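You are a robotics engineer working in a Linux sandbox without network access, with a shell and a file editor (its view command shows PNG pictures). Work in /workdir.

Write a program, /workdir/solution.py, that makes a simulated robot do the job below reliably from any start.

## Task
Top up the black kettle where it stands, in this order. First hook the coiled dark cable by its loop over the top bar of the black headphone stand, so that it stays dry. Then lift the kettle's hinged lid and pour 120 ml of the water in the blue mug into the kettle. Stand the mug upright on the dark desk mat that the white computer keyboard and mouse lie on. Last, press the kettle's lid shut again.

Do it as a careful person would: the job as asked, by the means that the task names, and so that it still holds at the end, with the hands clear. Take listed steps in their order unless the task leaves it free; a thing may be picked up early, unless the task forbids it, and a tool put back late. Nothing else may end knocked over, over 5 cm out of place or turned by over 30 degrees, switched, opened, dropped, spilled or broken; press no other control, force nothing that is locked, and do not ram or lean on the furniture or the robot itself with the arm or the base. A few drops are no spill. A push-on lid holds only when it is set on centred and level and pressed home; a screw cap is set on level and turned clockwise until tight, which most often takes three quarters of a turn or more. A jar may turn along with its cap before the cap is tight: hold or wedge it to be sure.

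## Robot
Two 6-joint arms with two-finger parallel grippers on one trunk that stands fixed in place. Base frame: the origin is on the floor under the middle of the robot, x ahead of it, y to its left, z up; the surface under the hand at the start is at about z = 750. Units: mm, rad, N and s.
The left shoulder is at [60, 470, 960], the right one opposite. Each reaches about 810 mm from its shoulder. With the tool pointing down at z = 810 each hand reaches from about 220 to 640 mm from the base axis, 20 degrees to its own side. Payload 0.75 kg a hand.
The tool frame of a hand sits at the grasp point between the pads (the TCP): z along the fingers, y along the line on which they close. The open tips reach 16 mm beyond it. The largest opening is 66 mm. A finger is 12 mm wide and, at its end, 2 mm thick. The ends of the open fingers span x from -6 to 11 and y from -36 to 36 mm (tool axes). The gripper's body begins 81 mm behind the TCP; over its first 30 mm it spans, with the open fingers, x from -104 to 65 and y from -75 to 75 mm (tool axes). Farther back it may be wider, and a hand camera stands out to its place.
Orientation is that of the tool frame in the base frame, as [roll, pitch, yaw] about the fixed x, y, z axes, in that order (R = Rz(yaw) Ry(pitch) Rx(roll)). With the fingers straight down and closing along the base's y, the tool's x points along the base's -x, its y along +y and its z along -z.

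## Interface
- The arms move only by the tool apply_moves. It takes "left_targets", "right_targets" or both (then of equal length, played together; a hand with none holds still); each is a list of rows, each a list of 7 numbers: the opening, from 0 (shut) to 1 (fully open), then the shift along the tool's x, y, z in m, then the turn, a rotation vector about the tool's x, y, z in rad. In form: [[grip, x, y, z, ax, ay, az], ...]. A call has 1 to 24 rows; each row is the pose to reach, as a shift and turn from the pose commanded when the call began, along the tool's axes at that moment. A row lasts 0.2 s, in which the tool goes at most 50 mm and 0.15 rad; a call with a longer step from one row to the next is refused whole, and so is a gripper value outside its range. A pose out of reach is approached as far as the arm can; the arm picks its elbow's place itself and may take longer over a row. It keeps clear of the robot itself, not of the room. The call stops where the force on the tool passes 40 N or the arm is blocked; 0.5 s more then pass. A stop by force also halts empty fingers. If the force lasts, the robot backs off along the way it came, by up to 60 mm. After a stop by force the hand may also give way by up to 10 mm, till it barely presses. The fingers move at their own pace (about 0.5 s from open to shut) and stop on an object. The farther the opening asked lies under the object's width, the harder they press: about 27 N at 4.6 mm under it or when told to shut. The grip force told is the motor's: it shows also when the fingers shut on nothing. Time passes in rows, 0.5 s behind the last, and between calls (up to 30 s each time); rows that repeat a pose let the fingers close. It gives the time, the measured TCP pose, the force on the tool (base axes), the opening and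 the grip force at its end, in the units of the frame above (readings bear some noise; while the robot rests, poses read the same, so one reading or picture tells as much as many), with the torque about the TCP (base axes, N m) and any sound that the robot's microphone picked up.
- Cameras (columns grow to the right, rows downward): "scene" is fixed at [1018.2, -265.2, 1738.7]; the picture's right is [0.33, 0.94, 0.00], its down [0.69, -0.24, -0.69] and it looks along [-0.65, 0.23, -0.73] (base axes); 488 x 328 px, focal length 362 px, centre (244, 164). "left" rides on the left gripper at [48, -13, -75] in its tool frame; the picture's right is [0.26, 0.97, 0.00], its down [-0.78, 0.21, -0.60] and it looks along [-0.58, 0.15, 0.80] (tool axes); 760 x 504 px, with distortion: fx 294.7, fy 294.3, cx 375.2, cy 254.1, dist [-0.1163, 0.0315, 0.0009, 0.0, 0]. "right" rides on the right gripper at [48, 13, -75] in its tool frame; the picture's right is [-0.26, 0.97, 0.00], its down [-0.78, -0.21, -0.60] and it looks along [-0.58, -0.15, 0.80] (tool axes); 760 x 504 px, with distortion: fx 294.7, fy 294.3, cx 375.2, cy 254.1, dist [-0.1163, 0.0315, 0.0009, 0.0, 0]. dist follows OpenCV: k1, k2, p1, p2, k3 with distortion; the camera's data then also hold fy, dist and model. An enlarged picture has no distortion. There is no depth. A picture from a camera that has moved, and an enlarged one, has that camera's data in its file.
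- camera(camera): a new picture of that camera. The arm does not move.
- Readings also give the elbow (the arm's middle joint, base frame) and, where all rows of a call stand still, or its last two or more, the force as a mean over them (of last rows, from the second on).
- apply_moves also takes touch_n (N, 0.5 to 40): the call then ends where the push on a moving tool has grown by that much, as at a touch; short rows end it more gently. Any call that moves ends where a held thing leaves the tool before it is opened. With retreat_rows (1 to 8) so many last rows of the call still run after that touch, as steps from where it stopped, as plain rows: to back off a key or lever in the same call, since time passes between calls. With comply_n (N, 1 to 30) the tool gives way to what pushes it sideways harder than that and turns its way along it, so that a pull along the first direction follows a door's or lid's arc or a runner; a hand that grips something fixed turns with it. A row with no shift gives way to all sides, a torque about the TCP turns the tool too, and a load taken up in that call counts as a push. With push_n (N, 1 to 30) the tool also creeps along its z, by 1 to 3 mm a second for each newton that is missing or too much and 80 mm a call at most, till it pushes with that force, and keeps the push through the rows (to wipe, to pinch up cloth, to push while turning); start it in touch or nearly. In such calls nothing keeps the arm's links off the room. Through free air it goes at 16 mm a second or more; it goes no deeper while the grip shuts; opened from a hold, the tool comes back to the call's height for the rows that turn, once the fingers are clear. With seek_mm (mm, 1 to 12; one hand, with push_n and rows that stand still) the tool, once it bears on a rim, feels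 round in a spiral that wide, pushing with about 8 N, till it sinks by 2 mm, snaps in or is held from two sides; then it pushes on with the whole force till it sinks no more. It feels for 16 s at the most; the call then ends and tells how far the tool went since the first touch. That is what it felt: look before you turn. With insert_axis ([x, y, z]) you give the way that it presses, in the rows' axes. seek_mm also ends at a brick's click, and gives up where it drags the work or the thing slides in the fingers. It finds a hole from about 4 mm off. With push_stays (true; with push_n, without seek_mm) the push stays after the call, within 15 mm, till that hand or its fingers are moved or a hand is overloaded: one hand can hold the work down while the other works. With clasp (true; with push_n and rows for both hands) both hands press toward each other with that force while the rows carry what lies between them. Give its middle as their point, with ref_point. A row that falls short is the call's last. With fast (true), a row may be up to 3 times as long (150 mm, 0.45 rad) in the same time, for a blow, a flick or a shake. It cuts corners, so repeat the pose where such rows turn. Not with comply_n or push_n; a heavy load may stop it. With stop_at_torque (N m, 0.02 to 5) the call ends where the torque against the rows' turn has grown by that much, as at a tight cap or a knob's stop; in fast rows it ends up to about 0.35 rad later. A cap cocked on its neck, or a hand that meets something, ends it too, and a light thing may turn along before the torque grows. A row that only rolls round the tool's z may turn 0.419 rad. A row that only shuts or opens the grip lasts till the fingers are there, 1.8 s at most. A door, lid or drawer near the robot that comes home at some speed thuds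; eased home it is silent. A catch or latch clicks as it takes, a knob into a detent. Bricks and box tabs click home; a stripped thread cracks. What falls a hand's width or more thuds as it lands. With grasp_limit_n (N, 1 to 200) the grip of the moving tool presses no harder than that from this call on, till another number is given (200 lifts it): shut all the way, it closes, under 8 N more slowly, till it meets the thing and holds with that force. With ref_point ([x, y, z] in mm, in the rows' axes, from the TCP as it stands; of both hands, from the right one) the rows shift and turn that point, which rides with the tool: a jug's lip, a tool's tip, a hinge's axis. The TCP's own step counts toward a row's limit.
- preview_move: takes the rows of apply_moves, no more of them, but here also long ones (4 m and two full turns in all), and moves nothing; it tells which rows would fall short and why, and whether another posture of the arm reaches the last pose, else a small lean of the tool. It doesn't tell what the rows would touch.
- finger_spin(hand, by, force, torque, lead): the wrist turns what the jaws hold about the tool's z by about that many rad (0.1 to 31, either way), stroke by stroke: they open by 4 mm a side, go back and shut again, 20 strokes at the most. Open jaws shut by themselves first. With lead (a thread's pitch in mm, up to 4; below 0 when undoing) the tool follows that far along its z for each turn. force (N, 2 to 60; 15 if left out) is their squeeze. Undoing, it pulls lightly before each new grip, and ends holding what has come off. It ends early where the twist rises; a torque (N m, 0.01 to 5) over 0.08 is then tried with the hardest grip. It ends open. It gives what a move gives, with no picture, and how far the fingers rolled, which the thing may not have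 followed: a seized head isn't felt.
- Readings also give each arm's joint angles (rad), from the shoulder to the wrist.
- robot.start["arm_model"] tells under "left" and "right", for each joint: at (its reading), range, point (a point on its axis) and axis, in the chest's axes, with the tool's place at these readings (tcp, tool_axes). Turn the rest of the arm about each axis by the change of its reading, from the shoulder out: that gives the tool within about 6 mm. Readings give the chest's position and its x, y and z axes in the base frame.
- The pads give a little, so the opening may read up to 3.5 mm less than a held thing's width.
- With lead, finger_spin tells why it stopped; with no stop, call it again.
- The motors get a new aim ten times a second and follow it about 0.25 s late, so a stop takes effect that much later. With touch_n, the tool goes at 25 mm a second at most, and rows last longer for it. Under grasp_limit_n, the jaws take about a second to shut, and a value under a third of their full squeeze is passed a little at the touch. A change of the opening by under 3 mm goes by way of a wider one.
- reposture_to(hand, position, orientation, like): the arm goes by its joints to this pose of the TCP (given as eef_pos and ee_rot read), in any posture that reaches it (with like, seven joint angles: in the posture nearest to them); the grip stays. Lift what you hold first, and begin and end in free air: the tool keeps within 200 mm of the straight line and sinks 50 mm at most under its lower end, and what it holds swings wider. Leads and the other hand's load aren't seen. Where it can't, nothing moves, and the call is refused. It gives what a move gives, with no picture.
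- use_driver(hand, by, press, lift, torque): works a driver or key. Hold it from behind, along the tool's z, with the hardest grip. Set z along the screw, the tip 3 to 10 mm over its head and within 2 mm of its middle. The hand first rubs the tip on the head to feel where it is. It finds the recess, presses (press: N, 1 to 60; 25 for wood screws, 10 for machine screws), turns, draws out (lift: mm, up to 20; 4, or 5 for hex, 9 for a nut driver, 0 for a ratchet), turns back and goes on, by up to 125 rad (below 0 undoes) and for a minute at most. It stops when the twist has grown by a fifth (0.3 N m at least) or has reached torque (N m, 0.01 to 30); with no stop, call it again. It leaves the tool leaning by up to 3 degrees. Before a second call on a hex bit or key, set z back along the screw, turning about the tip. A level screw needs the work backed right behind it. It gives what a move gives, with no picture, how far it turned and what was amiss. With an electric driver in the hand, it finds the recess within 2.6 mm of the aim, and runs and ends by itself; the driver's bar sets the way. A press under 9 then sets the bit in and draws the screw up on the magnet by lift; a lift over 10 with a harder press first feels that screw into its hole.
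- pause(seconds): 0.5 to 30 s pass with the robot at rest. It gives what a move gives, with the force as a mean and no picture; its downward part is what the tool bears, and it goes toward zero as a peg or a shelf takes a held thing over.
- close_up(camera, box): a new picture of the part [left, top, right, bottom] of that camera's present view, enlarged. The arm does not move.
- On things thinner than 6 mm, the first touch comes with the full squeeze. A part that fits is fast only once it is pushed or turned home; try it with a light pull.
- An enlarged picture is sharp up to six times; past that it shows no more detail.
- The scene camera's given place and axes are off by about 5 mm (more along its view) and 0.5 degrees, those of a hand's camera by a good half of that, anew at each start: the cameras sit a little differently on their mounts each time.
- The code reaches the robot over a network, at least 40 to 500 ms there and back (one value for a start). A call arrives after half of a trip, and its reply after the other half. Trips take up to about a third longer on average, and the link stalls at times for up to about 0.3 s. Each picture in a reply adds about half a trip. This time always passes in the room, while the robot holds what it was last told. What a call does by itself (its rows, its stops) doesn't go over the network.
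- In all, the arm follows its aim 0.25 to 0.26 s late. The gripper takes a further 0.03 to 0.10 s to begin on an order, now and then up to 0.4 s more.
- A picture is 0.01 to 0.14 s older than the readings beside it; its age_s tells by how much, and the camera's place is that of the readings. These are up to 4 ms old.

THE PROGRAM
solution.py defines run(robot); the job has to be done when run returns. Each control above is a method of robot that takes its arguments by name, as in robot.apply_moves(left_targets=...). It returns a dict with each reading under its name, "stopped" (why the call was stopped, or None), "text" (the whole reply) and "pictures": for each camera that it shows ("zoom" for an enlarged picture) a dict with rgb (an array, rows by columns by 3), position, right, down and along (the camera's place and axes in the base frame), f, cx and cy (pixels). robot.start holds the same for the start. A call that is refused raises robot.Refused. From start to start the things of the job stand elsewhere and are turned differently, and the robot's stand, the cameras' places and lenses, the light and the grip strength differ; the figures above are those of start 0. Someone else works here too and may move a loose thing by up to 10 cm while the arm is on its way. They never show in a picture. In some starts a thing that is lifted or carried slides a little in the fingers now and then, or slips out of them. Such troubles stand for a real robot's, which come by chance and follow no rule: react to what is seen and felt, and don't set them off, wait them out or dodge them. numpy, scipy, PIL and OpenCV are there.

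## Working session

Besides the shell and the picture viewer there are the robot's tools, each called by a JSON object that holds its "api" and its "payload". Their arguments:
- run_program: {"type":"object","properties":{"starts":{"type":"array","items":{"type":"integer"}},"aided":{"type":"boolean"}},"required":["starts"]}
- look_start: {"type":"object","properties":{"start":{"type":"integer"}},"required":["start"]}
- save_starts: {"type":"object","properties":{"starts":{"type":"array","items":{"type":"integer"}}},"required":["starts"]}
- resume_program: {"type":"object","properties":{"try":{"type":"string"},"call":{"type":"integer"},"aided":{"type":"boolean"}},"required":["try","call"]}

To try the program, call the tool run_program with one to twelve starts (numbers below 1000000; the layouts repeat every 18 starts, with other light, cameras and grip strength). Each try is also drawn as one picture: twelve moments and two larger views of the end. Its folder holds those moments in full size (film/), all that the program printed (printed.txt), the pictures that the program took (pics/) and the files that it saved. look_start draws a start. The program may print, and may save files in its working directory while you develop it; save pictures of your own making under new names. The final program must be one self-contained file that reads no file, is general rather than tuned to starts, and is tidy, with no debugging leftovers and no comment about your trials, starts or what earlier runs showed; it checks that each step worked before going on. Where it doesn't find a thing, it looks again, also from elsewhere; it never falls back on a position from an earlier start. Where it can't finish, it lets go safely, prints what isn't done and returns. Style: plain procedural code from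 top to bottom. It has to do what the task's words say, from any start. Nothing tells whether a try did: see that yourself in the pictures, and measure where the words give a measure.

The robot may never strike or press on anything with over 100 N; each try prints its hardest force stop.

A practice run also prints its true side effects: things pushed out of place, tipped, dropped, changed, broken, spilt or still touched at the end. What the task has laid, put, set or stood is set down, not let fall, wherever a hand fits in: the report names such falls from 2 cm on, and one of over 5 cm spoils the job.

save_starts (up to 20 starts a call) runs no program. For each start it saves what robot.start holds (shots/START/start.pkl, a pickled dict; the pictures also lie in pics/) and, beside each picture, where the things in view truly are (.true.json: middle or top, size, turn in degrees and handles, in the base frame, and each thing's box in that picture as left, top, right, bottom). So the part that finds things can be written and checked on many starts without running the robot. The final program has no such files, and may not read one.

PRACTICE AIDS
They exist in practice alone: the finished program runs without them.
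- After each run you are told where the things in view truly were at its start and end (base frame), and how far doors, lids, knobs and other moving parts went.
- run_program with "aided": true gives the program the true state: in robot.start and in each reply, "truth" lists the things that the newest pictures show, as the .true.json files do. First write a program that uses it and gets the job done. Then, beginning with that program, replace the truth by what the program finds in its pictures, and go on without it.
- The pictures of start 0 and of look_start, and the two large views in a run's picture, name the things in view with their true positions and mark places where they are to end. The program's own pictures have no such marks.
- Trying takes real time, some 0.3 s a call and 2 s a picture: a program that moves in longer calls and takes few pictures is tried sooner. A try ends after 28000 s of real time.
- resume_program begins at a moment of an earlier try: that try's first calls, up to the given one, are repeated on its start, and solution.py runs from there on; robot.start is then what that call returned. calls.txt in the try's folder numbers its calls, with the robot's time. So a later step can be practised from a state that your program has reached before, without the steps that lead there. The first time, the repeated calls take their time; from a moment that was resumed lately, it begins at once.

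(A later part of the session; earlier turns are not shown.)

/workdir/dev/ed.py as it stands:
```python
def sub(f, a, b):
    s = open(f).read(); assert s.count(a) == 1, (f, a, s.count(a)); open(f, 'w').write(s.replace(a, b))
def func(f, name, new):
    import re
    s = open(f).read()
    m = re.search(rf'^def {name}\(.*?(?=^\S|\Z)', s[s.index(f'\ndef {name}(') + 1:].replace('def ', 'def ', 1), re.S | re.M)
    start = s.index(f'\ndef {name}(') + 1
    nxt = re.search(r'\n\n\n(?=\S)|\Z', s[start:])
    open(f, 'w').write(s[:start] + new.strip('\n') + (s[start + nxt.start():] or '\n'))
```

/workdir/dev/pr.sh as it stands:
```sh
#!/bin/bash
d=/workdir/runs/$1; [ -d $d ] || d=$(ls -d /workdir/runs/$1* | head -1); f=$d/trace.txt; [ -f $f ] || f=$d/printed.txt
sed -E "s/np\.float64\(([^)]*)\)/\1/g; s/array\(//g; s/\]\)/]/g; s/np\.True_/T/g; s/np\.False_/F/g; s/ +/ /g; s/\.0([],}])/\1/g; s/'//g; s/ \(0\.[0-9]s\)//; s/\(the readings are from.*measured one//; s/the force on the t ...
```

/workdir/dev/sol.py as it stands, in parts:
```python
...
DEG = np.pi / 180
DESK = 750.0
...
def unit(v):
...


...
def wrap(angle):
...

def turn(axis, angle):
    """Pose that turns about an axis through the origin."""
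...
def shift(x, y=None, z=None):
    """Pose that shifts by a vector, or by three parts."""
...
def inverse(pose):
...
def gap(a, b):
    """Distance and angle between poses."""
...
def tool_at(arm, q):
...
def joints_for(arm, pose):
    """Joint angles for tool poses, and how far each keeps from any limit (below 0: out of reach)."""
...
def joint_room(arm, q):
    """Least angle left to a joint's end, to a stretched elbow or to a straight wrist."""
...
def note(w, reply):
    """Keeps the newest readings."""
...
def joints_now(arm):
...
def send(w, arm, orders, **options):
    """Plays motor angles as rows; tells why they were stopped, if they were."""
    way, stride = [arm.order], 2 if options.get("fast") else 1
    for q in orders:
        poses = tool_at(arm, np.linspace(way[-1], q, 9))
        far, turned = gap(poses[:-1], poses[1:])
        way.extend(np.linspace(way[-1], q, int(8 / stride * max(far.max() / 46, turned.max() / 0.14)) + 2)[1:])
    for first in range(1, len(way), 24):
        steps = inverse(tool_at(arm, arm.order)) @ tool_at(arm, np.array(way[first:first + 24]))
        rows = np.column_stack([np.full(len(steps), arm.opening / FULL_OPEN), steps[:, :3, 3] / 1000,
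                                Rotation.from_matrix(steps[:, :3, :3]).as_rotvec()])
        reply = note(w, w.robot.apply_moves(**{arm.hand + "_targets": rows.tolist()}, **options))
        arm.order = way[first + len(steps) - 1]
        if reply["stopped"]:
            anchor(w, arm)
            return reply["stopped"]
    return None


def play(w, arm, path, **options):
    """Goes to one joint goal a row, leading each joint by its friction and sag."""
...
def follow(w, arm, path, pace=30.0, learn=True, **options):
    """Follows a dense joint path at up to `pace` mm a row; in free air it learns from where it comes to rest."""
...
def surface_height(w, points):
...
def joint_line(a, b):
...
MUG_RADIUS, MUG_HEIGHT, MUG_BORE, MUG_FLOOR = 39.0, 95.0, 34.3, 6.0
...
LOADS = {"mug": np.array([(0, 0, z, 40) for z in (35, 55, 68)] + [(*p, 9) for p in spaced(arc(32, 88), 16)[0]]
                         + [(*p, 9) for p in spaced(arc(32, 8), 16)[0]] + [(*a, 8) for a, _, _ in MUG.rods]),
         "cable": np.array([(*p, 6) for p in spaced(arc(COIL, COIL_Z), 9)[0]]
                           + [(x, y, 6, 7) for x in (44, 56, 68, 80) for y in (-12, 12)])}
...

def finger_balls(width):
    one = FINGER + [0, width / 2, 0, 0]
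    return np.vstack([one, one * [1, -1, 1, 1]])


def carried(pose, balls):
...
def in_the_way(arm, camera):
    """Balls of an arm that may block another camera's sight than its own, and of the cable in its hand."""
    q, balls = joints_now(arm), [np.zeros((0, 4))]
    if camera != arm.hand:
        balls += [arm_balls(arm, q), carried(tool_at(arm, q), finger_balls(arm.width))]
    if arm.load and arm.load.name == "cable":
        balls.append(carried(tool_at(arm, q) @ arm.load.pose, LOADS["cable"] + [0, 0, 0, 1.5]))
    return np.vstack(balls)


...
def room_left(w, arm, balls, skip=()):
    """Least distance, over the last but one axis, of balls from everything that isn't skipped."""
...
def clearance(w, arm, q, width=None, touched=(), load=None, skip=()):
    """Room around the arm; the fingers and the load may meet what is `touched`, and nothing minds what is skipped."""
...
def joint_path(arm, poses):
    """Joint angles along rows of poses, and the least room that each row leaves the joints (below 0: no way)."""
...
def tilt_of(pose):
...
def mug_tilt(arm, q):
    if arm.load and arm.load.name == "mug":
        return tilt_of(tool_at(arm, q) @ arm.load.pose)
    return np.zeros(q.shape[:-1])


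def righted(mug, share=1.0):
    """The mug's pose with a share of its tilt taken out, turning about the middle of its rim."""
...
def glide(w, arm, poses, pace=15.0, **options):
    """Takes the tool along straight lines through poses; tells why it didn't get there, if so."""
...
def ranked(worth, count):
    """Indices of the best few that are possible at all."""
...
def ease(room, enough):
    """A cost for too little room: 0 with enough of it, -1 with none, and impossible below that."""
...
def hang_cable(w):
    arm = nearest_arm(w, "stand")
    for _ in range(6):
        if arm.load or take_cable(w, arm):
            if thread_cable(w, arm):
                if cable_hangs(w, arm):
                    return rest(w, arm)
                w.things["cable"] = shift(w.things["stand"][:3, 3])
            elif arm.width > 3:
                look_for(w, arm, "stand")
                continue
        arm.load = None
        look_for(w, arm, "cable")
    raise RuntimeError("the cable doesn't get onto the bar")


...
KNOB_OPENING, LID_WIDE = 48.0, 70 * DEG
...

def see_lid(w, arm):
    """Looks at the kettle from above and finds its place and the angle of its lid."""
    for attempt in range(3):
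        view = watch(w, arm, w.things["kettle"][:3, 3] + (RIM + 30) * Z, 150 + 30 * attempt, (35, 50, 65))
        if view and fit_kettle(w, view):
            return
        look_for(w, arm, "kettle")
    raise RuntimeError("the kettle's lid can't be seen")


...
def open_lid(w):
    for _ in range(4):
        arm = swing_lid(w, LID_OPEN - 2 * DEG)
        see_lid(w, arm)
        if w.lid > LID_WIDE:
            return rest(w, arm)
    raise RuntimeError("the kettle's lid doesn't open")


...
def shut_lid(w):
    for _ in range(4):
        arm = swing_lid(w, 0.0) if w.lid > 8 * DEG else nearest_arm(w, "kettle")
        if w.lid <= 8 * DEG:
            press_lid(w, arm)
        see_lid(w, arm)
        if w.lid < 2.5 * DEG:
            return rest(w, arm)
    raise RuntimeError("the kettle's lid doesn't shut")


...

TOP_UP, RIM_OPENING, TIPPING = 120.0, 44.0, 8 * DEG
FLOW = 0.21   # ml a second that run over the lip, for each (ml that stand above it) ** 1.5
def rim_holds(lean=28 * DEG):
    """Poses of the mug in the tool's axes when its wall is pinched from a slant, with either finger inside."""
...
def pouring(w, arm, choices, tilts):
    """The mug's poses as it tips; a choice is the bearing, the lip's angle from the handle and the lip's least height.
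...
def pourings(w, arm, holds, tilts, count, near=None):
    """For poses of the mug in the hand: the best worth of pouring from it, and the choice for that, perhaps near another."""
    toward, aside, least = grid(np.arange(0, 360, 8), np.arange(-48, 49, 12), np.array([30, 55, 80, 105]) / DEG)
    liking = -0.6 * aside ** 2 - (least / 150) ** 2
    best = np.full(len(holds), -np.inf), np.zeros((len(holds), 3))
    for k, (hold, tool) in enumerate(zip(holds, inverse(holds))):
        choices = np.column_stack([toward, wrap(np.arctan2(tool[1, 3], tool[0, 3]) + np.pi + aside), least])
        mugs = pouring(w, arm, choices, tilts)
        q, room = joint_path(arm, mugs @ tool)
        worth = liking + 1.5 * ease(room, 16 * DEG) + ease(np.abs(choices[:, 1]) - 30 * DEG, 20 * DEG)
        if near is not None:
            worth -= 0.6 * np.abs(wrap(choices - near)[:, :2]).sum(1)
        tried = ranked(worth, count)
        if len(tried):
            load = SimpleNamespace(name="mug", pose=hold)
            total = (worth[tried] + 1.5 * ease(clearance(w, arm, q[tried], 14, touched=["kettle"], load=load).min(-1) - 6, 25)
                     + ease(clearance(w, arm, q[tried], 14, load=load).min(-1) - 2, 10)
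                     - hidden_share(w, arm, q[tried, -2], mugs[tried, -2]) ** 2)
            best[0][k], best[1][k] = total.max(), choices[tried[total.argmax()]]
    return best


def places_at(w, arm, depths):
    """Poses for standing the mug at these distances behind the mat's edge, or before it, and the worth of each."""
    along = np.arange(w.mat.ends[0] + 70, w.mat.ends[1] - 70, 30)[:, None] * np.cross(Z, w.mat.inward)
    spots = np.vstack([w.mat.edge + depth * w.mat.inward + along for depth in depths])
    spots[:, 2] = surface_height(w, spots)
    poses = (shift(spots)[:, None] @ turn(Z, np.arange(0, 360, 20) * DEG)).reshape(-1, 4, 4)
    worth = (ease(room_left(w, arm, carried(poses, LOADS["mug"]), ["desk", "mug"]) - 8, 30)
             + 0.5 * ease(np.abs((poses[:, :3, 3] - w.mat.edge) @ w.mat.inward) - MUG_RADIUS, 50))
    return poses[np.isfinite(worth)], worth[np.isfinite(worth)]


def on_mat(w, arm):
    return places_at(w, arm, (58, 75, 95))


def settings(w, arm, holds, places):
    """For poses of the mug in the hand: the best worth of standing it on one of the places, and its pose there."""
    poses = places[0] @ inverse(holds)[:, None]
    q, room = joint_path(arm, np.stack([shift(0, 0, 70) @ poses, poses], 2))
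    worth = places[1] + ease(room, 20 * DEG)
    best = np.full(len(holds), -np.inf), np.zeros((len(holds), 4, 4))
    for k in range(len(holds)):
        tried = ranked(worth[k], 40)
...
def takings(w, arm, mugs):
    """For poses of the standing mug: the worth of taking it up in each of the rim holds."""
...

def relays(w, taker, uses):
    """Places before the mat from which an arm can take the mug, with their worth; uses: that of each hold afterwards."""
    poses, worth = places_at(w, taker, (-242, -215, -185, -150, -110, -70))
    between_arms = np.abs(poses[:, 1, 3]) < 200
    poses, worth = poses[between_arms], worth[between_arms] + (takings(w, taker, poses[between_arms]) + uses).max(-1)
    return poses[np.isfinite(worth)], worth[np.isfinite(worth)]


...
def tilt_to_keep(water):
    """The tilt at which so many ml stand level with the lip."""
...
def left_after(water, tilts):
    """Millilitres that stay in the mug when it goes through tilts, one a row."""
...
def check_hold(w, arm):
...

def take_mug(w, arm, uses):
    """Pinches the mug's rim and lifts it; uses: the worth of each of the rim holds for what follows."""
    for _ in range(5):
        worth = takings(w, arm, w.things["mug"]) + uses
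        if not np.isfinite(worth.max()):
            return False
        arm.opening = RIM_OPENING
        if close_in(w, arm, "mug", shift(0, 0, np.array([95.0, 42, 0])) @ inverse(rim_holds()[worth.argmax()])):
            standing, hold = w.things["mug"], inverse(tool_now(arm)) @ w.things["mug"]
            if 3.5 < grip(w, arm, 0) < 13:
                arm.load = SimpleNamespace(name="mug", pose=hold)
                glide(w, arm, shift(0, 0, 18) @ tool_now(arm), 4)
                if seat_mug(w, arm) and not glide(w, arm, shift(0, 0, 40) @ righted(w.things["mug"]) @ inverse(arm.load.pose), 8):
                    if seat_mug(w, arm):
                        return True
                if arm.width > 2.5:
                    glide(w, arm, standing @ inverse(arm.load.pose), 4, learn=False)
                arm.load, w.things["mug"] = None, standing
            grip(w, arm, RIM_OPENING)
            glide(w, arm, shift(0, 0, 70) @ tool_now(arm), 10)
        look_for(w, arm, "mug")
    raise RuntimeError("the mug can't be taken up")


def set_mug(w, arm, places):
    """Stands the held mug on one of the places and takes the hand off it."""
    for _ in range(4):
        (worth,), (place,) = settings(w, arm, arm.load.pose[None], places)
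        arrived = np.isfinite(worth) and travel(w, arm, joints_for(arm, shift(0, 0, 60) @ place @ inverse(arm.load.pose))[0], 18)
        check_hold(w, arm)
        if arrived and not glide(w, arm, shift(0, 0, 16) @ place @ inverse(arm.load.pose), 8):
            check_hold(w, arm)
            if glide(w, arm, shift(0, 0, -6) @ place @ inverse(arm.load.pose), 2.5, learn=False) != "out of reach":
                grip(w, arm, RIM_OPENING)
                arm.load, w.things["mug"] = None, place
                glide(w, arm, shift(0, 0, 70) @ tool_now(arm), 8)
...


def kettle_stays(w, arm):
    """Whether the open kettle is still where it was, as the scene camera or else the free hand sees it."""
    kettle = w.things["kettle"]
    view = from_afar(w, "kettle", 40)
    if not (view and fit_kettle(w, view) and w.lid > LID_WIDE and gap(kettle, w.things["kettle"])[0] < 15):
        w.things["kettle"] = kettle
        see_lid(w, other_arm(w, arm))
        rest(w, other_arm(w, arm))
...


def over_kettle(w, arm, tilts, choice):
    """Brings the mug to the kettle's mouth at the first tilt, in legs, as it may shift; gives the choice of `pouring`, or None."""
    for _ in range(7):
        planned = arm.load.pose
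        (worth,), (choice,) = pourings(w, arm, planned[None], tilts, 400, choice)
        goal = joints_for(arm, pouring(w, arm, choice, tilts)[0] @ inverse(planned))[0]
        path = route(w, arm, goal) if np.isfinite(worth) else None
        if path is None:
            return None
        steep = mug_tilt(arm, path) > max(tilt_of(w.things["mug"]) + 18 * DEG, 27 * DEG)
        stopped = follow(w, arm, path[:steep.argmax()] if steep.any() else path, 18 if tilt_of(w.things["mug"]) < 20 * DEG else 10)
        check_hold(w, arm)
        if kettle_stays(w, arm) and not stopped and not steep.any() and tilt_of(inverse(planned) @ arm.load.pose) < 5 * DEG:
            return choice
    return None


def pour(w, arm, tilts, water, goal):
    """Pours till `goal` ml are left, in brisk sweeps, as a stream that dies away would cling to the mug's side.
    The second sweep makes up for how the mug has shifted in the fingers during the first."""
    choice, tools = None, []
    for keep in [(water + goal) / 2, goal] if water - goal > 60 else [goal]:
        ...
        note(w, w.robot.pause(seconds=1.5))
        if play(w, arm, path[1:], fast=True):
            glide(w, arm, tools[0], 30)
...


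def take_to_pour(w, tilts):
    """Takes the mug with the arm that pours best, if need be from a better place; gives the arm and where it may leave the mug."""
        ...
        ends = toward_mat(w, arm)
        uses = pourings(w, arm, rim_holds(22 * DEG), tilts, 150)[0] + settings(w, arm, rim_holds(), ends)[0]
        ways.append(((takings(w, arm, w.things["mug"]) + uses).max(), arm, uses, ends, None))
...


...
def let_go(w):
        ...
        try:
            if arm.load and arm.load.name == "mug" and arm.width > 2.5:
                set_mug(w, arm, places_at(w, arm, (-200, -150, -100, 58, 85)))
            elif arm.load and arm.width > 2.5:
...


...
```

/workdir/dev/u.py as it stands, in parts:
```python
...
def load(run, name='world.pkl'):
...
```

View /workdir/pics/m.png

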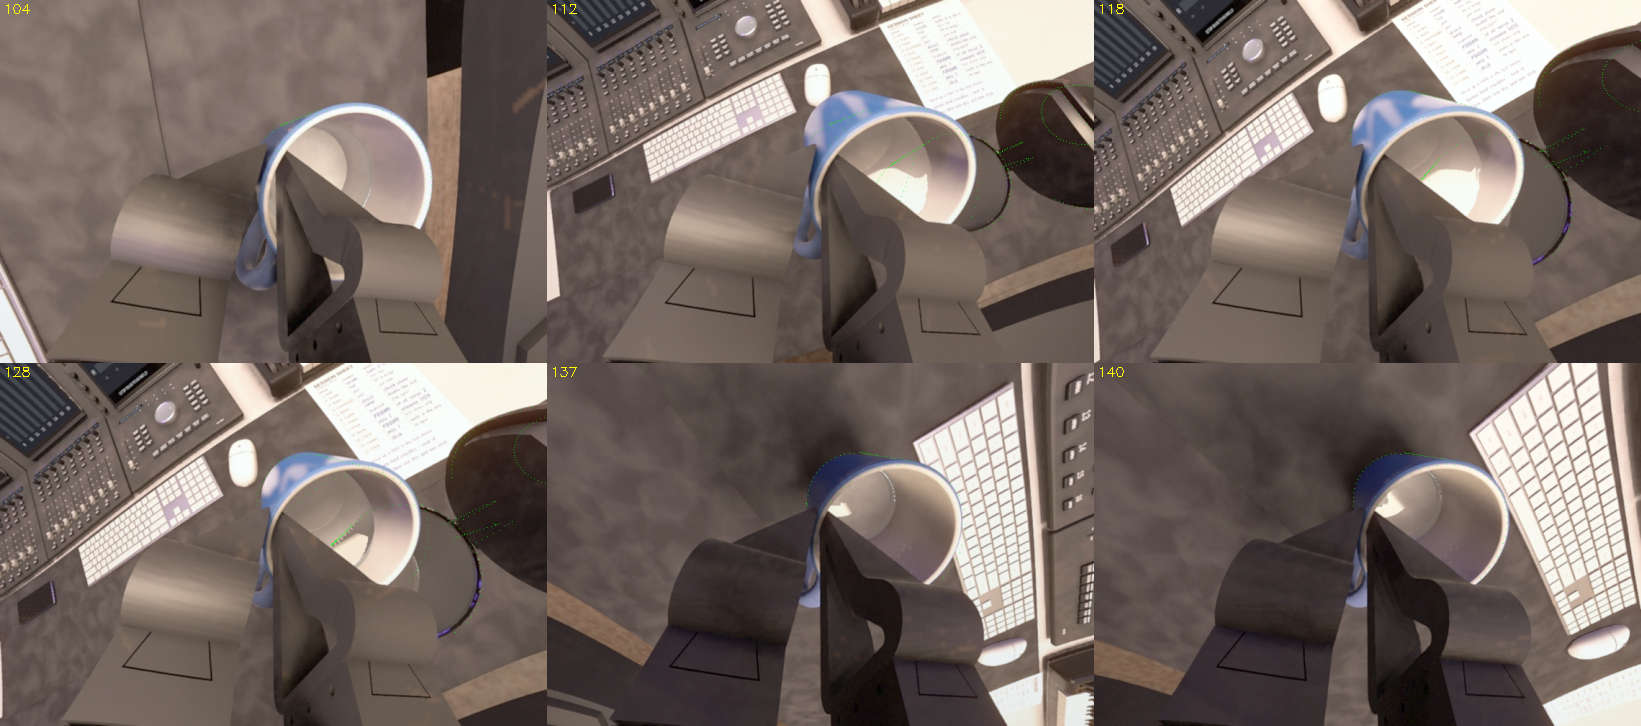

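```bash
cd /workdir/dev; ./pr.sh 025_start22 | grep -v -E "fit_mug|refit|watch" | awk '/take_mug/ {f=1} f' | head -40; python3 t78.py 025_start22 025_start20 | cut -c1-100 | head -70; sed -n 110,120p ../runs/025_start22/calls.txt | cut -c1-160
```

```text
CHECKPOINT take_mug call 100
 [100] pourings 400 left -> (-0.26 [200.  -148.5 55. ])
 [107] seat_mug left -> (True 29.6 [6. 36. -8.] [0.36 0.03 -0.93] w 5.8 bend 55 F 27 {[532 102 1035] 22 t30})
 [108] fit_kettle -> (True 0.68 [427.4 -46.5 -89.5] 83.4 {[421 -94 1006] now: 81.8})
 [108] pourings 400 left -> (-0.53 [200.  -169.7 30. ])
 [111] seat_mug left -> (True 40.3 [6. 37. -8.] [0.36 0.03 -0.93] w 5.7 bend 63 F 19 {[482 35 1016] -1 t41})
 [112] fit_kettle -> (True 0.67 [427.9 -48.4 -89.4 ] 82.2 {[421 -94 1006] now: 81.8})
 [112] over_kettle left -> True (1.5s)
 [112] sweep_to_keep 190.6 130.6 0.7065287457402658 -> 62.6
 [113] glide 5 left -> ([-1.22 1.43 1.81] F [-1.4 5.2 -1.1] w 5.6)
 [115] pourings 400 left -> (-0.43 [200.  -163.2 30. ])
 [120] seat_mug left -> (True 39.9 [5. 36. -1.] [0.34 0.01 -0.94] w 3.7 bend 63 F 5 {[487 39 1008] 8 t40})
 [121] fit_kettle -> (True 0.67 [427.7 -47.9 -89.3] 82.3 {[421 -94 1006] now: 81.8})
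 [121] over_kettle left -> True
 [121] sweep_to_keep 131.0 70.6 0.7065287457402658 -> 74.4
 [122] glide 5 left -> ([1.04 1.64 0.85] F [-12.8 18.3 -10.2] w 3.7)
CHECKPOINT pour call 124
 [124] settings left -> (-0 [607.2 439.9 80. ])
 [127] travel 18 left -> True
 [129] seat_mug left -> (True 1.2 [5. 36. -0.] [0.33 0.02 -0.95] w 3.7 bend 75 F 1 {[604 460 856] 76 t1})
 [130] glide 8 left -> ([0.63 -1.97 1.26] F [3.8 -0.8 1.9] w 3.7)
 [132] seat_mug left -> (True 0.7 [5. 36. -0.] [0.32 0.02 -0.95] w 3.7 bend 77 F 4 {[604 457 814] 80 t0})
 [133] glide 2.5 left -> ([1.22 0.87 8.82] F [-1.1 -1.9 12.6] w 3.7)
 [134] grip 44.0 left -> 43.9
 [135] glide 8 left -> ([2.65 1.93 4.21] F [6.6 -0.4 -7.5] w 43.9)
CHECKPOINT set_mug call 135
 [136] travel 45 left -> True
 [137] confirm mug -> (True 0.64 [608.7 440.7 80.0] 756 {[604 459 800] 80 t0})
 [138] water_level -> [25.2 0.4 ]
 [138] gauge left -> 71.0
poured 120 ml
CHECKPOINT top_up call 138
== mug_to_mat
CHECKPOINT mug_to_mat call 138
== shut_lid
 [138] swings 1.437039134746308 0.0 left -> (-inf False)
 [138] swings 1.437039134746308 0.0 right -> (-0.14 [345. 12. 27.])
 [139] travel left -> True
 [141] travel right -> True
 [142] confirm kettle -> (True 0.54 [423.8  -41.2 -89.6] 751.6 {[421 -73 848] -91 t0})
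025_start22
      seat tilt 2 top [ 5. 36. -9.] lean 26
   98 rows 9 dt 4.2 swivel   13   18 tilt 0 acc 93 w 7.3 -> 7.3  
      seat tilt 0 top [  5.  36. -10.] lean 26
   101 rows 21 dt 6.7 swivel   19   34 tilt 2 acc 104 w 7.3 -> 7.3  
   102 rows 21 dt 5.2 swivel   23   40 tilt 5 acc 165 w 7.3 -> 7.3  
   103 rows 21 dt 5.1 swivel   24   49 tilt 8 acc 62 w 7.3 -> 7.3  
   104 rows 21 dt 5.1 swivel   17   50 tilt 9 acc 310 w 7.3 -> 7.2  
   105 rows 21 dt 5.2 swivel  -34   17 tilt 25 acc 389 w 7.2 -> 5.8  <<<
      seat tilt 30 top [ 6. 36. -8.] lean 21
   109 rows 15 dt 6.2 swivel  -61  -56 tilt 39 acc 65 w 5.8 -> 5.7  
      seat tilt 40 top [ 6. 37. -8.] lean 21
   113 rows 9 dt 4.9 swivel  -66  -62 tilt 39 acc 91 w 5.7 -> 5.6  
   115 rows 15 dt 3.9 swivel -106  -71 tilt 62 acc 838 w 5.6 -> 5.4 fast 
   116 rows 16 dt 4.2 swivel  -78  -70 tilt 40 acc 226 w 5.4 -> 4.6  <<<
   117 rows 16 dt 4.1 swivel  -81  -71 tilt 32 acc 745 w 4.6 -> 3.7  <<<
   118 rows 16 dt 4.2 swivel  -79  -60 tilt 39 acc 79 w 3.7 -> 3.7  
      seat tilt 40 top [ 5. 36. -1.] lean 20
   122 rows 20 dt 7.0 swivel  -81  -54 tilt 39 acc 47 w 3.7 -> 3.7  
   124 rows 15 dt 4.1 swivel  -86  -51 tilt 74 acc 714 w 3.7 -> 3.7 fast 
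   125 rows 15 dt 3.9 swivel  -49  -34 tilt 39 acc 231 w 3.7 -> 3.7  
   126 rows 15 dt 3.9 swivel  -42  -25 tilt 26 acc 86 w 3.7 -> 3.7  
   127 rows 15 dt 3.9 swivel  -24    4 tilt 13 acc 88 w 3.7 -> 3.7  
      seat tilt 1 top [ 5. 36. -0.] lean 19
   130 rows 9 dt 4.1 swivel    0    3 tilt 0 acc 61 w 3.7 -> 3.7  
      seat tilt 1 top [ 5. 36. -0.] lean 19
   133 rows 15 dt 5.3 swivel   -0    2 tilt 0 acc 31 w 3.7 -> 3.7  
   134 rows 3 dt 1.7 swivel    1    1 tilt 0 acc 0 w 3.7 -> 43.9  
025_start20
      seat tilt 3 top [  6.  35. -12.] lean 27
   95 rows 8 dt 3.1 swivel   34   36 tilt 6 acc 117 w 7.0 -> 7.0  
      seat tilt 1 top [  6.  35. -12.] lean 27
   98 rows 13 dt 4.7 swivel   16   36 tilt 9 acc 110 w 7.0 -> 7.0  
   99 rows 13 dt 3.3 swivel   -3   16 tilt 22 acc 657 w 7.0 -> 7.0  
      seat tilt 26 top [  6.  35. -11.] lean 27
   103 rows 17 dt 5.7 swivel  -13    5 tilt 21 acc 147 w 7.0 -> 6.1  <<<
   104 rows 17 dt 4.1 swivel  -20  -13 tilt 18 acc 466 w 6.1 -> 6.1  
   105 rows 17 dt 4.0 swivel  -18   -6 tilt 37 acc 211 w 6.1 -> 6.0  
      seat tilt 42 top [ 6. 36. -8.] lean 26
   109 rows 4 dt 2.8 swivel  -18  -18 tilt 36 acc 35 w 6.0 -> 6.0  
   111 rows 15 dt 3.7 swivel  -29  -14 tilt 60 acc 594 w 6.0 -> 6.0 fast 
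   112 rows 15 dt 3.9 swivel  -15   -2 tilt 37 acc 242 w 6.0 -> 6.0  
   113 rows 15 dt 3.7 swivel   -4    4 tilt 31 acc 448 w 6.0 -> 6.0  
   114 rows 15 dt 3.7 swivel  -11   -3 tilt 36 acc 106 w 6.0 -> 6.0  
      seat tilt 41 top [ 6. 36. -9.] lean 26
   118 rows 3 dt 2.5 swivel   -9   -4 tilt 36 acc 27 w 6.0 -> 6.0  
   120 rows 15 dt 3.7 swivel  -20   -5 tilt 73 acc 644 w 6.0 -> 5.8 fast 
   121 rows 15 dt 3.7 swivel   -2    4 tilt 37 acc 240 w 5.8 -> 5.2  <<<
   122 rows 15 dt 3.7 swivel    1    7 tilt 22 acc 157 w 5.2 -> 4.5  <<<
   123 rows 15 dt 3.8 swivel    5   15 tilt 8 acc 600 w 4.5 -> 3.8  <<<
      seat tilt 9 top [ 4. 36. -3.] lean 17
   126 rows 10 dt 3.5 swivel  -28    8 tilt 8 acc 66 w 3.8 -> 3.8  
      seat tilt 0 top [ 4. 37. -2.] lean 17
   129 rows 15 dt 4.5 swivel    6    8 tilt 0 acc 52 w 3.8 -> 3.8  
   130 rows 3 dt 1.5 swivel    5    5 tilt 0 acc 0 w 3.8 -> 44.3  
   144 rows 8 dt 2.3 swivel  -40  -34 tilt 12 acc 294 w 6.6 -> 6.5  
      seat tilt 2 top [  5.  35. -10.] lean 27
   147 rows 8 dt 3.3 swivel   26   28 tilt 6 acc 185 w 6.5 -> 6.4  
      seat tilt 0 top [ 5. 36. -9.] lean 27
   150 rows 14 dt 4.8 swivel   15   25 tilt 8 acc 123 w 6.4 -> 6.4  
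   151 rows 14 dt 3.5 swivel    2   12 tilt 21 acc 250 w 6.4 -> 5.5  <<<
      seat tilt 27 top [ 5. 36. -7.] lean 25
   155 rows 15 dt 5.2 swivel  -14  -11 tilt 29 acc 54 w 5.5 -> 5.5  
   156 rows 15 dt 3.7 swivel  -12   -4 tilt 36 acc 738 w 5.5 -> 5.5  
      seat tilt 41 top [ 5. 36. -7.] lean 25
   160 rows 9 dt 3.7 swivel   -9    9 tilt 37 acc 75 w 5.5 -> 5.5  
   162 rows 13 dt 3.3 swivel   -7    3 tilt 73 acc 653 w 5.5 -> 5.4 fast 
   163 rows 17 dt 4.1 swivel    1   12 tilt 37 acc 178 w 5.4 -> 5.4  
   164 rows 17 dt 4.1 swivel   -3    2 tilt 23 acc 249 w 5.4 -> 5.4  
   165 rows 17 dt 4.1 swivel    3   18 tilt 8 acc 196 w 5.4 -> 5.4  
110 313.7 s camera
111 314.3 s close_up
112 315.3 s close_up
113 318.3 s apply_moves
114 320.7 s pause
115 324.6 s apply_moves
116 328.8 s apply_moves
117 332.9 s apply_moves
118 337.1 s apply_moves
119 337.4 s camera
120 338.0 s close_up
```

```bash
cd /workdir/dev; diff <(sed -n '/^def left_after/,/^def gauge/p' ../runs/024_start10/solution.py) <(sed -n '/^def left_after/,/^def gauge/p' p8_mug.py); sed -n '/^def sweep_to_keep/,/^def gauge/p' ../runs/024_start10/solution.py; sed -n '/^def pour(/,/^def take_to_pour/p' ../runs/024_start10/solution.py; python3 t67.py 025_start19 025_start20 025_start21 025_start22 025_start33 025_start34 024_start10 024_start12 024_start9
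```

```text
11,13c11,13
<     ramp, peaks = np.linspace(0, 1, 7), np.arange(85 * DEG, first, -0.5 * DEG)
<     rise = np.r_[ramp, np.ones(int(np.clip((water - keep) / 15, 0, 3))), ramp[-2::-1]]
<     return first + rise * (np.interp(keep, left_after(water, first + np.outer(rise, peaks - first)), peaks) - first)
---
>     ramp, peaks = np.arange(1, 7) * TIPPING, np.arange(85 * DEG, first, -0.5 * DEG)
>     below = np.r_[ramp[::-1], np.zeros(1 + int(np.clip((water - keep) / 15, 0, 3))), ramp]
>     return np.maximum(np.interp(keep, left_after(water, np.maximum(peaks - below[:, None], first)), peaks) - below, first)
def sweep_to_keep(water, keep, first):
    """Tilts, one a row, that tip the mug from a first tilt and bring it back with so many ml left."""
    ramp, peaks = np.linspace(0, 1, 7), np.arange(85 * DEG, first, -0.5 * DEG)
    rise = np.r_[ramp, np.ones(int(np.clip((water - keep) / 15, 0, 3))), ramp[-2::-1]]
    return first + rise * (np.interp(keep, left_after(water, first + np.outer(rise, peaks - first)), peaks) - first)


def gauge(w, arm):
def pour(w, arm, tilts, water, goal):
    """Pours till `goal` ml are left, in brisk sweeps, as a stream that dies away would cling to the mug's side.
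    The second sweep makes up for how the mug has shifted in the fingers during the first."""
    choice, tools = None, []
    for keep in [(water + goal) / 2, goal] if water - goal > 60 else [goal]:
        choice = over_kettle(w, arm, tilts, choice)
        if choice is None:
            return
        water = left_after(water, [tilt_of(tool @ arm.load.pose) for tool in tools])
        tools = pouring(w, arm, choice, sweep_to_keep(water, keep, tilts[0])) @ inverse(arm.load.pose)
        path, room = joint_path(arm, tools)
        if room < -3 * DEG or glide(w, arm, tools[0], 5):
            return
        note(w, w.robot.pause(seconds=1.5))
        if play(w, arm, path[1:]):
            glide(w, arm, tools[0], 30)
            return


def take_to_pour(w, tilts):
```

View /workdir/pics/m.png

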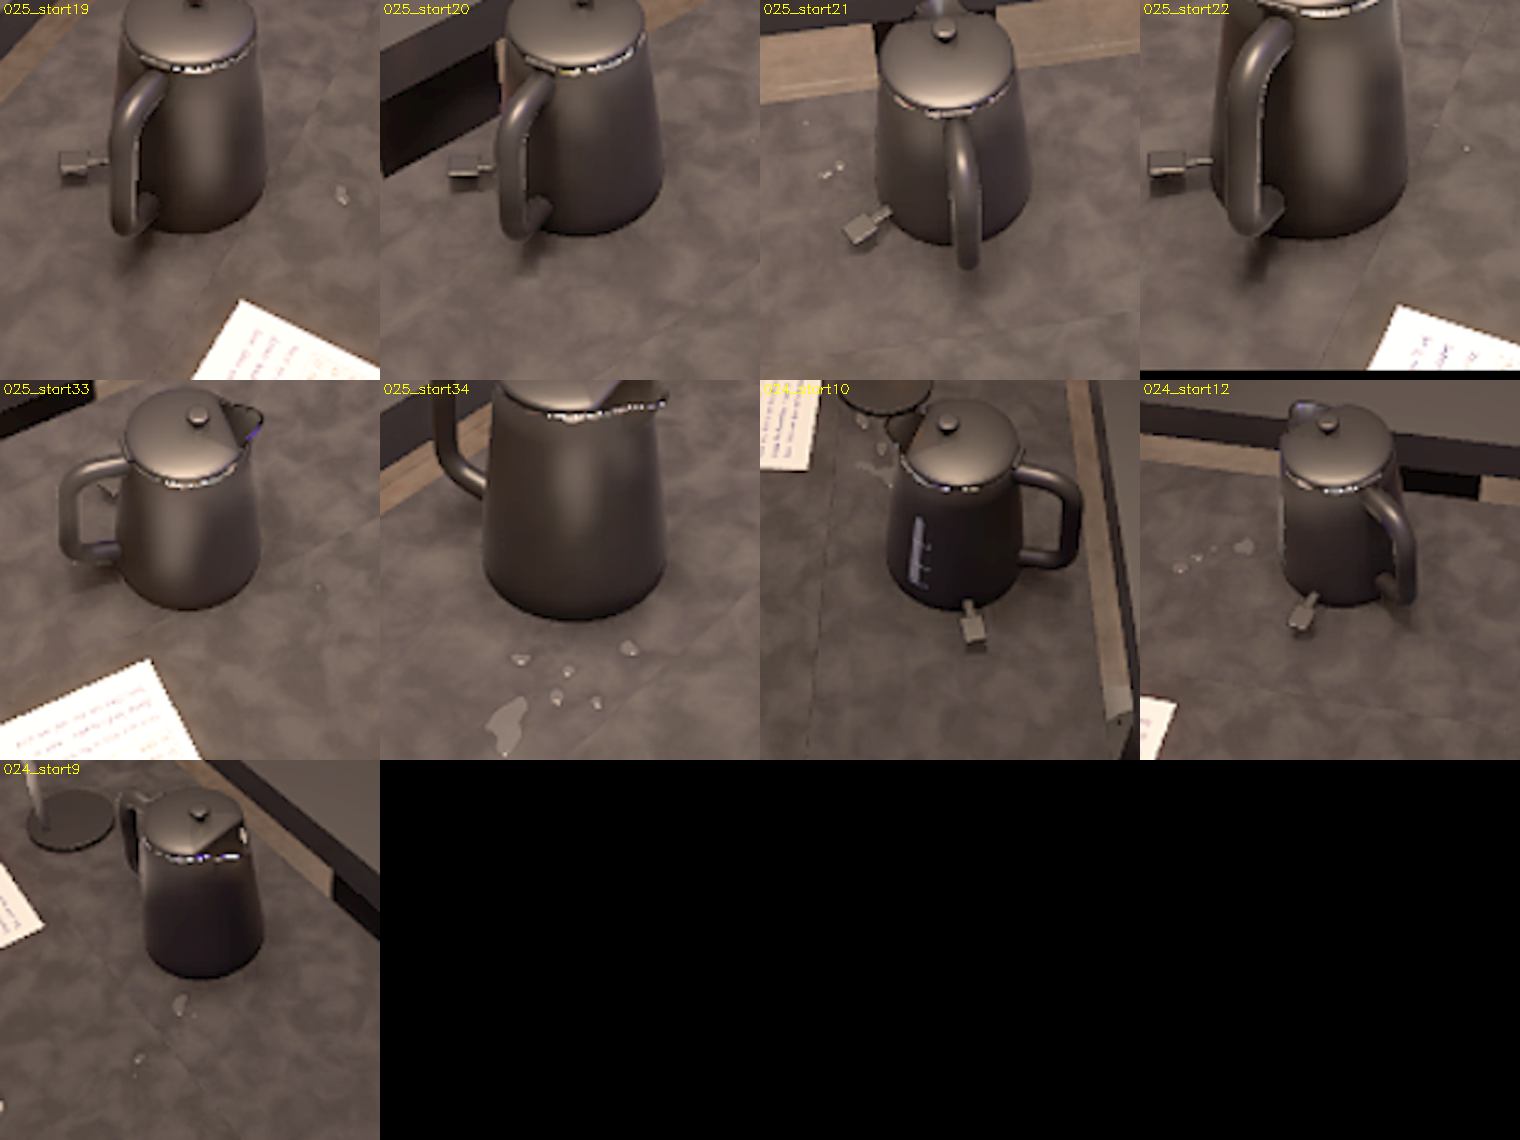

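```bash
cd /workdir/dev; for r in $(ls ../runs | grep -E "^02[45]"); do echo -n "$r: "; ./pr.sh $r | awk '/gauge/ {printf "G%.0f ", $NF} /seat_mug/ {s=$0} /sweep_to_keep/ {match(s,/True [0-9.]+/); a=substr(s,RSTART+5,RLENGTH-5); match(s,/ t[0-9]+/); b=substr(s,RSTART+2,RLENGTH-2); match(s,/bend [0-9]+/); printf "(%s/%s %s: %.0f>%.0f pk %s) ", a, b, substr(s,RSTART,RLENGTH), $3, $4, $NF}'; echo; done
```

```text
024_start0: G182 (41.4/42 bend 53: 182>122 pk 63.2) (41.2/42 bend 53: 127>62 pk 76.0) G64 G63 G68 
024_start10: G186 (42.1/42 bend 54: 186>126 pk 62.4) (39.9/40 bend 55: 126>66 pk 74.8) G65 
024_start12: G178 (42.2/43 bend 58: 178>118 pk 63.8) (40.8/41 bend 57: 120>58 pk 76.8) G59 
024_start13: G188 (40.3/40 bend 79: 188>128 pk 62.1) (40.5/41 bend 79: 130>68 pk 74.5) G67 
024_start14: G186 (41.4/42 bend 61: 186>126 pk 62.5) (40.4/41 bend 56: 116>66 pk 74.7) G65 
024_start6: G187 (39.2/41 bend 60: 187>127 pk 62.2) (42/46 bend 58: 128>67 pk 74.6) G66 
024_start8: G183 (42.3/42 bend 54: 183>123 pk 62.9) (44/44 bend 54: 114>63 pk 75.2) G60 
024_start9: G185 (41.7/42 bend 86: 185>125 pk 62.6) (43.1/43 bend 86: 120>65 pk 75.0) G64 
025_start19: G186 (41/42 bend 41: 186>126 pk 63.5) (39.9/40 bend 41: 135>66 pk 75.8) G56 
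025_start20: G178 (41.5/42 bend 70: 178>118 pk 64.9) (41.4/42 bend 72: 120>58 pk 77.5) G73 (41.1/42 bend 70: 73>58 pk 77.8) G48 
025_start21: G179 (40.5/41 bend 76: 179>119 pk 64.6) (40.1/40 bend 76: 126>59 pk 77.3) G52 
025_start22: G191 (40.3/41 bend 63: 191>131 pk 62.6) (39.9/40 bend 63: 131>71 pk 74.4) G71 
025_start25: G187 (42.6/43 bend 42: 187>127 pk 63.2) G125 (41.5/42 bend 48: 125>67 pk 75.2) G127 (40.9/41 bend 41: 127>67 pk 75.3) G130 
025_start33: G179 (41/41 bend 73: 179>119 pk 64.6) (39.4/39 bend 72: 132>59 pk 77.4) G59 
025_start34: G185 (41.8/41 bend 58: 185>125 pk 63.6) (38.5/36 bend 59: 142>65 pk 76.1) G86 (39.7/38 bend 61: 86>65 pk 77.0) G70 
025_start35: G184 G188 
```

```bash
cd /workdir/dev; python3 - <<'EOF'
from ed import *
sub('p1_arm.py', '''    way, stride = [arm.order], 2 if options.get("fast") else 1
''', '''    way = [arm.order]
''')
sub('p1_arm.py', 'int(8 / stride * max(', 'int(8 * max(')
sub('p8_mug.py', 'TOP_UP, RIM_OPENING, TIPPING = 120.0, 44.0, 8 * DEG', 'TOP_UP, RIM_OPENING, TIPPING = 120.0, 44.0, 5.5 * DEG')
sub('p8_mug.py', 'play(w, arm, path[1:], fast=True)', 'play(w, arm, path[1:])')
func('p8_mug.py', 'sweep_to_keep', '''
def sweep_to_keep(water, keep, first):
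    """Tilts, one a row, that tip the mug from a first tilt and bring it back with so many ml left."""
    ramp = np.linspace(0, 1, 2 + int((tilt_to_keep(keep) - first) / TIPPING))
    rise = np.r_[ramp, np.ones(int(np.clip((water - keep) / 15, 0, 3))), ramp[-2::-1]]
    peaks = np.arange(85 * DEG, first, -0.5 * DEG)
    return first + rise * (np.interp(keep, left_after(water, first + np.outer(rise, peaks - first)), peaks) - first)
''')
func('p4_plan.py', 'route', '''
def carries(arm, goal):
    """Joint paths on which the held mug turns and tilts steadily, bowed this way or that; the shortest first."""
    top = arm.load.pose @ shift(0, 0, MUG_HEIGHT)
    ends = tool_at(arm, np.array([joints_now(arm), goal])) @ top
    tilts = unit(np.cross(ends[:, 2, :3], Z)) * tilt_of(ends)[:, None]
    level = ends @ turn(unit(tilts), -tilt_of(ends))
    yaws = np.arctan2(level[:, 1, 0], level[:, 0, 0])
    random, count = np.random.default_rng(0), 1200
    steady, boldness = np.linspace(0, 1, 41), np.linspace(0, 1, count)[:, None] ** 0.5
    bow = boldness * np.sin(np.pi * steady)
    early = steady + bow * random.uniform(-0.3, 0.3, (3, count, 1))
    detour = random.normal([0, 0, 70], 80, (count, 1, 3)) * np.sqrt(bow * boldness)[..., None]
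    swing = wrap(yaws[1] - yaws[0])
    swing = swing - 2 * np.pi * np.sign(swing) * (np.arange(count) % 2)[:, None]
    tilt = tilts[0] + early[0, ..., None] * (tilts[1] - tilts[0])
    tops = (shift(ends[0, :3, 3] + early[1, ..., None] * (ends[1, :3, 3] - ends[0, :3, 3]) + detour)
            @ turn(Z, yaws[0] + early[2] * swing) @ turn(unit(tilt), np.linalg.norm(tilt, axis=-1)))
    q, room = joint_path(arm, tops @ inverse(top))
    steps = np.abs(np.diff(q, axis=1)).max(-1)
    length = np.linalg.norm(np.diff(tops[..., :3, 3], axis=1), axis=-1).sum(1) + 100 * steps.sum(1) + 600 * steps.max(1)
    return q[ranked(300 * ease(room + 4 * DEG, 16 * DEG) - length, 300)]


def by_trees(arm, goal, clear):
    """A joint path to a goal, found by growing a random tree from either end; None if they don't meet."""
    start, random = joints_now(arm), np.random.default_rng(0)
    trees = [(start, None)], [(goal, None)]

    def nearest(tree, q):
        return min(tree, key=lambda node: np.abs((node[0] - q) * [3, 3, 2, 1, 1, 0.5]).sum())
    for count in range(1500):
        ours, theirs = trees[count % 2], trees[1 - count % 2]
        aim = start + random.random() * (goal - start) + random.normal(size=6) * [0.4, 0.5, 0.5, 0.6, 0.6, 0.6]
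        node = nearest(ours, aim)
        q = node[0] + (aim - node[0]) * min(1, random.uniform(0.1, 0.6) / np.abs(aim - node[0]).max())
        if mug_tilt(arm, q) > 8 * DEG:
            mug = tool_at(arm, q) @ arm.load.pose
            q = joints_for(arm, righted(mug, random.uniform(0.2, 1)) @ inverse(arm.load.pose))[0]
        if not clear(joint_line(node[0], q)):
            continue
        ours.append((q, node))
        meeting = nearest(theirs, q)
        if clear(joint_line(q, meeting[0])):
            way = []
            for node in (ours[-1], meeting)[::1 - 2 * (count % 2)]:
                way.reverse()
                while node:
                    way.append(node[0])
                    node = node[1]
            path, at = [], 0
            while at < len(way) - 1:
                ahead = next(k for k in range(len(way) - 1, at, -1) if k == at + 1 or clear(joint_line(way[at], way[k])))
                path.append(joint_line(way[at], way[ahead]))
                at = ahead
            return np.vstack(path)
    return None


def route(w, arm, goal):
    """A joint path through free air to a goal, or None. Only near its ends may it have as little room as they have."""
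    ends = np.array([joints_now(arm), goal])
    end_room, end_joints, end_tilt = clearance(w, arm, ends), joint_room(arm, ends), mug_tilt(arm, ends)
    plain = carries(arm, goal) if holds(arm, "mug") else [joint_line(*ends)]

    def clear(path):
        away = np.maximum(np.abs(path[:, None] - ends).max(-1) - 0.1, 0)
        return ((joint_room(arm, path) >= np.minimum(0, (end_joints - 0.02 + 0.1 * away).min(1))).all()
                and (mug_tilt(arm, path) <= np.maximum(12 * DEG, (end_tilt + 0.05 - 0.2 * away).max(1))).all()
                and (clearance(w, arm, path) >= np.minimum(margin, (end_room - 1.5 + 40 * away).min(1))).all())
    for margin in (25, 14):
        path = next(filter(clear, plain), None)
        path = by_trees(arm, goal, clear) if path is None else path
        if path is not None:
            return path
    return None
''')
sub('p4_plan.py', '''    if arm.load and arm.load.name == "mug":
        return tilt_of(''', '''    if holds(arm, "mug"):
        return tilt_of(''')
sub('p4_plan.py', '''    if arm.load and arm.load.name == "cable":
        balls''', '''    if holds(arm, "cable"):
        balls''')
sub('p4_plan.py', '''def finger_balls(width):''', '''def holds(arm, name):
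    return arm.load is not None and arm.load.name == name


def finger_balls(width):''')
import re
for f in ('p4_plan.py',):
    s = open(f).read().replace('holds(arm,', 'has(arm,'); open(f, 'w').write(s)

# planner
sub('p8_mug.py', '''    liking = -0.6 * aside ** 2 - (least / 150) ** 2
''', '')
sub('p8_mug.py', '''        worth = liking + 1.5 * ease(room, 16 * DEG) + ease(np.abs(choices[:, 1]) - 30 * DEG, 20 * DEG)
''', '''        liking = -np.where(aside * hold[1, 3] > 0, 3, 0.6) * aside ** 2 - (least / 170) ** 2
        worth = liking + 1.5 * ease(room, 16 * DEG) + ease(np.abs(choices[:, 1]) - 30 * DEG, 20 * DEG)
''')
sub('p8_mug.py', '''    """For poses of the mug in the hand: the best worth of pouring from it, and the choice for that, perhaps near another."""
''', '''    """For poses of the mug in the hand: the best worth of pouring from it, and the choice for that, perhaps near another.
    A lip aside from the fingers lets the mug swivel, most of all toward the line of the fingers."""
''')
func('p8_mug.py', 'places_at', '''
def places_at(w, arm, spots):
    """Poses for standing the mug at those of some spots that are free, and the worth of each."""
    spots = np.column_stack([spots[:, :2], surface_height(w, spots)])
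    poses = (shift(spots)[:, None] @ turn(Z, np.arange(0, 360, 20) * DEG)).reshape(-1, 4, 4)
    worth = (ease(room_left(w, arm, carried(poses, LOADS["mug"]), ["desk", "mug"]) - 8, 25)
             + 0.5 * ease(np.abs((poses[:, :3, 3] - w.mat.edge) @ w.mat.inward) - MUG_RADIUS, 50))
    return poses[np.isfinite(worth)], worth[np.isfinite(worth)]
''')
func('p8_mug.py', 'on_mat', '''
def on_mat(w, arm):
    along = np.arange(w.mat.ends[0] + 70, w.mat.ends[1] - 70, 30)[:, None] * np.cross(Z, w.mat.inward)
    return places_at(w, arm, np.vstack([w.mat.edge + depth * w.mat.inward + along for depth in (60, 75, 95)]))


def on_desk(w, arm, width):
    """Places between the robot and the mat, up to some way to either side."""
    spots = np.array(list(product((242, 265, 290, 320, 355, 395, 435, 475), range(-width, width + 1, 30), [DESK])))
    return places_at(w, arm, spots[(spots - w.mat.edge) @ w.mat.inward < 0])
''')
func('p8_mug.py', 'relays', '''
def relays(w, taker, uses):
    """Places between the arms from which one can take the mug, with their worth; uses: that of each hold afterwards."""
    poses, worth = on_desk(w, taker, 180)
    worth = worth + (takings(w, taker, poses) + uses).max(-1)
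    return poses[np.isfinite(worth)], worth[np.isfinite(worth)]
''')
sub('p8_mug.py', '''    for _ in range(4):
        (worth,), (place,) = settings(w, arm, arm.load.pose[None], places)
''', '''    for _ in range(4):
        far, turned = gap(places[0], righted(w.things["mug"]))
        (worth,), (place,) = settings(w, arm, arm.load.pose[None], (places[0], places[1] - far / 900 - turned / 10))
''')
sub('p8_mug.py', '''"""Stands the held mug on one of the places and takes the hand off it."""''', '''"""Stands the held mug on one of the places, rather a near one, and takes the hand off it."""''')
func('p8_mug.py', 'over_kettle', '''
def over_kettle(w, arm, tilts, choice):
    """Brings the mug to the kettle's mouth at the first tilt, in legs, as it may shift in the fingers.
    Gives the choice of `pouring`, or None if the mug had better be taken anew."""
    least = None
    for _ in range(7):
        planned = arm.load.pose
        (worth,), (choice,) = pourings(w, arm, planned[None], tilts, 400, choice)
        least = least or min(worth - 1, -2)
        goal = joints_for(arm, pouring(w, arm, choice, tilts)[0] @ inverse(planned))[0]
        path = route(w, arm, goal) if worth > least and held_well(arm) else None
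        if path is None:
            return None
        tilt = tilt_of(w.things["mug"])
        steep = mug_tilt(arm, path) > max(tilt + 20 * DEG, 27 * DEG)
        stopped = follow(w, arm, path[:steep.argmax()] if steep.any() else path, 18 if tilt < 20 * DEG else 10)
        check_hold(w, arm)
        if kettle_stays(w, arm) and not stopped and not steep.any() and tilt_of(inverse(planned) @ arm.load.pose) < 4 * DEG:
            return choice
    return None
''')
sub('p8_mug.py', '''def take_mug(w, arm, uses):''', '''def held_well(arm):
    """Whether the rim still lies behind the grasp point."""
    return (arm.load.pose @ shift(0, 0, MUG_HEIGHT))[2, 3] < 1


def take_mug(w, arm, uses):''')
sub('p8_mug.py', '''        uses = pourings(w, arm, rim_holds(22 * DEG), tilts, 150)[0] + settings''', '''        uses = 2 * pourings(w, arm, rim_holds(24 * DEG), tilts, 150)[0] + settings''')
sub('p8_mug.py', '''    see_lid(w, arm)
    return (arm, ends)''', '''    see_lid(w, arm)
    if w.lid < LID_WIDE:
        open_lid(w)
    return (arm, ends)''')
sub('p8_mug.py', '''    for _ in range(4):
        arm, ends = take_to_pour(w, tilts)
        if arm:
            pour(w, arm, tilts, water, full - TOP_UP)
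            set_mug(w, arm, ends)
''', '''    for _ in range(6):
        arm, ends = take_to_pour(w, tilts)
        if arm:
            poured = pour(w, arm, tilts, water, full - TOP_UP)
            set_mug(w, arm, ends if poured and held_well(arm) else on_desk(w, arm, 420))
''')
func('p8_mug.py', 'pour', '''
def pour(w, arm, tilts, water, goal):
    """Pours till `goal` ml are left, in brisk sweeps, as a stream that dies away would cling to the mug's side.
    The second sweep makes up for how the mug has shifted during the first. Tells whether all were made."""
    choice, tools = None, []
    for keep in [(water + goal) / 2, goal] if water - goal > 75 else [goal]:
        choice = over_kettle(w, arm, tilts, choice)
        if choice is None:
            return False
        water = left_after(water, [tilt_of(tool @ arm.load.pose) for tool in tools])
        tools = pouring(w, arm, choice, sweep_to_keep(water, keep, tilts[0])) @ inverse(arm.load.pose)
        path, room = joint_path(arm, tools)
        if room < -3 * DEG or glide(w, arm, tools[0], 5):
            return False
        note(w, w.robot.pause(seconds=1.5))
        if play(w, arm, path[1:]):
            glide(w, arm, tools[0], 30)
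            return False
    return True
''')
sub('p9_run.py', '''            if arm.load and arm.load.name == "mug" and arm.width > 2.5:
                set_mug(w, arm, places_at(w, arm, (-200, -150, -100, 58, 85)))''', '''            if has(arm, "mug") and arm.width > 2.5:
                set_mug(w, arm, on_desk(w, arm, 420))''')
sub('p8_mug.py', '''    w.things["kettle"] = kettle
    return True''', '''    w.things["kettle"], w.lid = kettle, lid
    return True''')
sub('p8_mug.py', '''    kettle = w.things["kettle"]
    view = from_afar''', '''    kettle, lid = w.things["kettle"], w.lid
    view = from_afar''')
sub('p8_mug.py', '''        w.things["kettle"] = kettle
        see_lid''', '''        w.things["kettle"], w.lid = kettle, lid
        see_lid''')
sub('p7_lid.py', 'if w.lid < 2.5 * DEG:', 'if w.lid < 3.5 * DEG:')
EOF
./build.sh; grep -n "has(" sol.py | head -20; python3 - <<'EOF'
import sys; sys.path.insert(0, '/workdir/dev')
from u import *
for wtr, keep in ((186, 126), (126, 66), (178, 118), (120, 58), (75, 62), (186, 66)):
    print(wtr, keep, (sweep_to_keep(wtr, keep, 41.5 * DEG) / DEG).round(1))
EOF
```

```text
1956 ../solution.py
971:def has(arm, name):
997:    if has(arm, "cable"):
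1060:    if has(arm, "mug"):
1133:    plain = carries(arm, goal) if has(arm, "mug") else [joint_line(*ends)]
1931:            if has(arm, "mug") and arm.width > 2.5:
186 126 [41.5 46.9 52.2 57.6 62.9 62.9 62.9 62.9 57.6 52.2 46.9 41.5]
126 66 [41.5 47.1 52.6 58.2 63.8 69.3 74.9 74.9 74.9 74.9 69.3 63.8 58.2 52.6 47.1 41.5]
178 118 [41.5 47.2 53.  58.7 64.5 64.5 64.5 64.5 58.7 53.  47.2 41.5]
120 58 [41.5 47.4 53.3 59.2 65.1 71.  76.9 76.9 76.9 76.9 71.  65.1 59.2 53.3 47.4 41.5]
75 62 [41.5 47.6 53.8 59.9 66.1 72.2 78.3 72.2 66.1 59.9 53.8 47.6 41.5]
186 66 [41.5 47.2 52.9 58.6 64.3 70.  75.7 75.7 75.7 75.7 70.  64.3 58.6 52.9 47.2 41.5]
```

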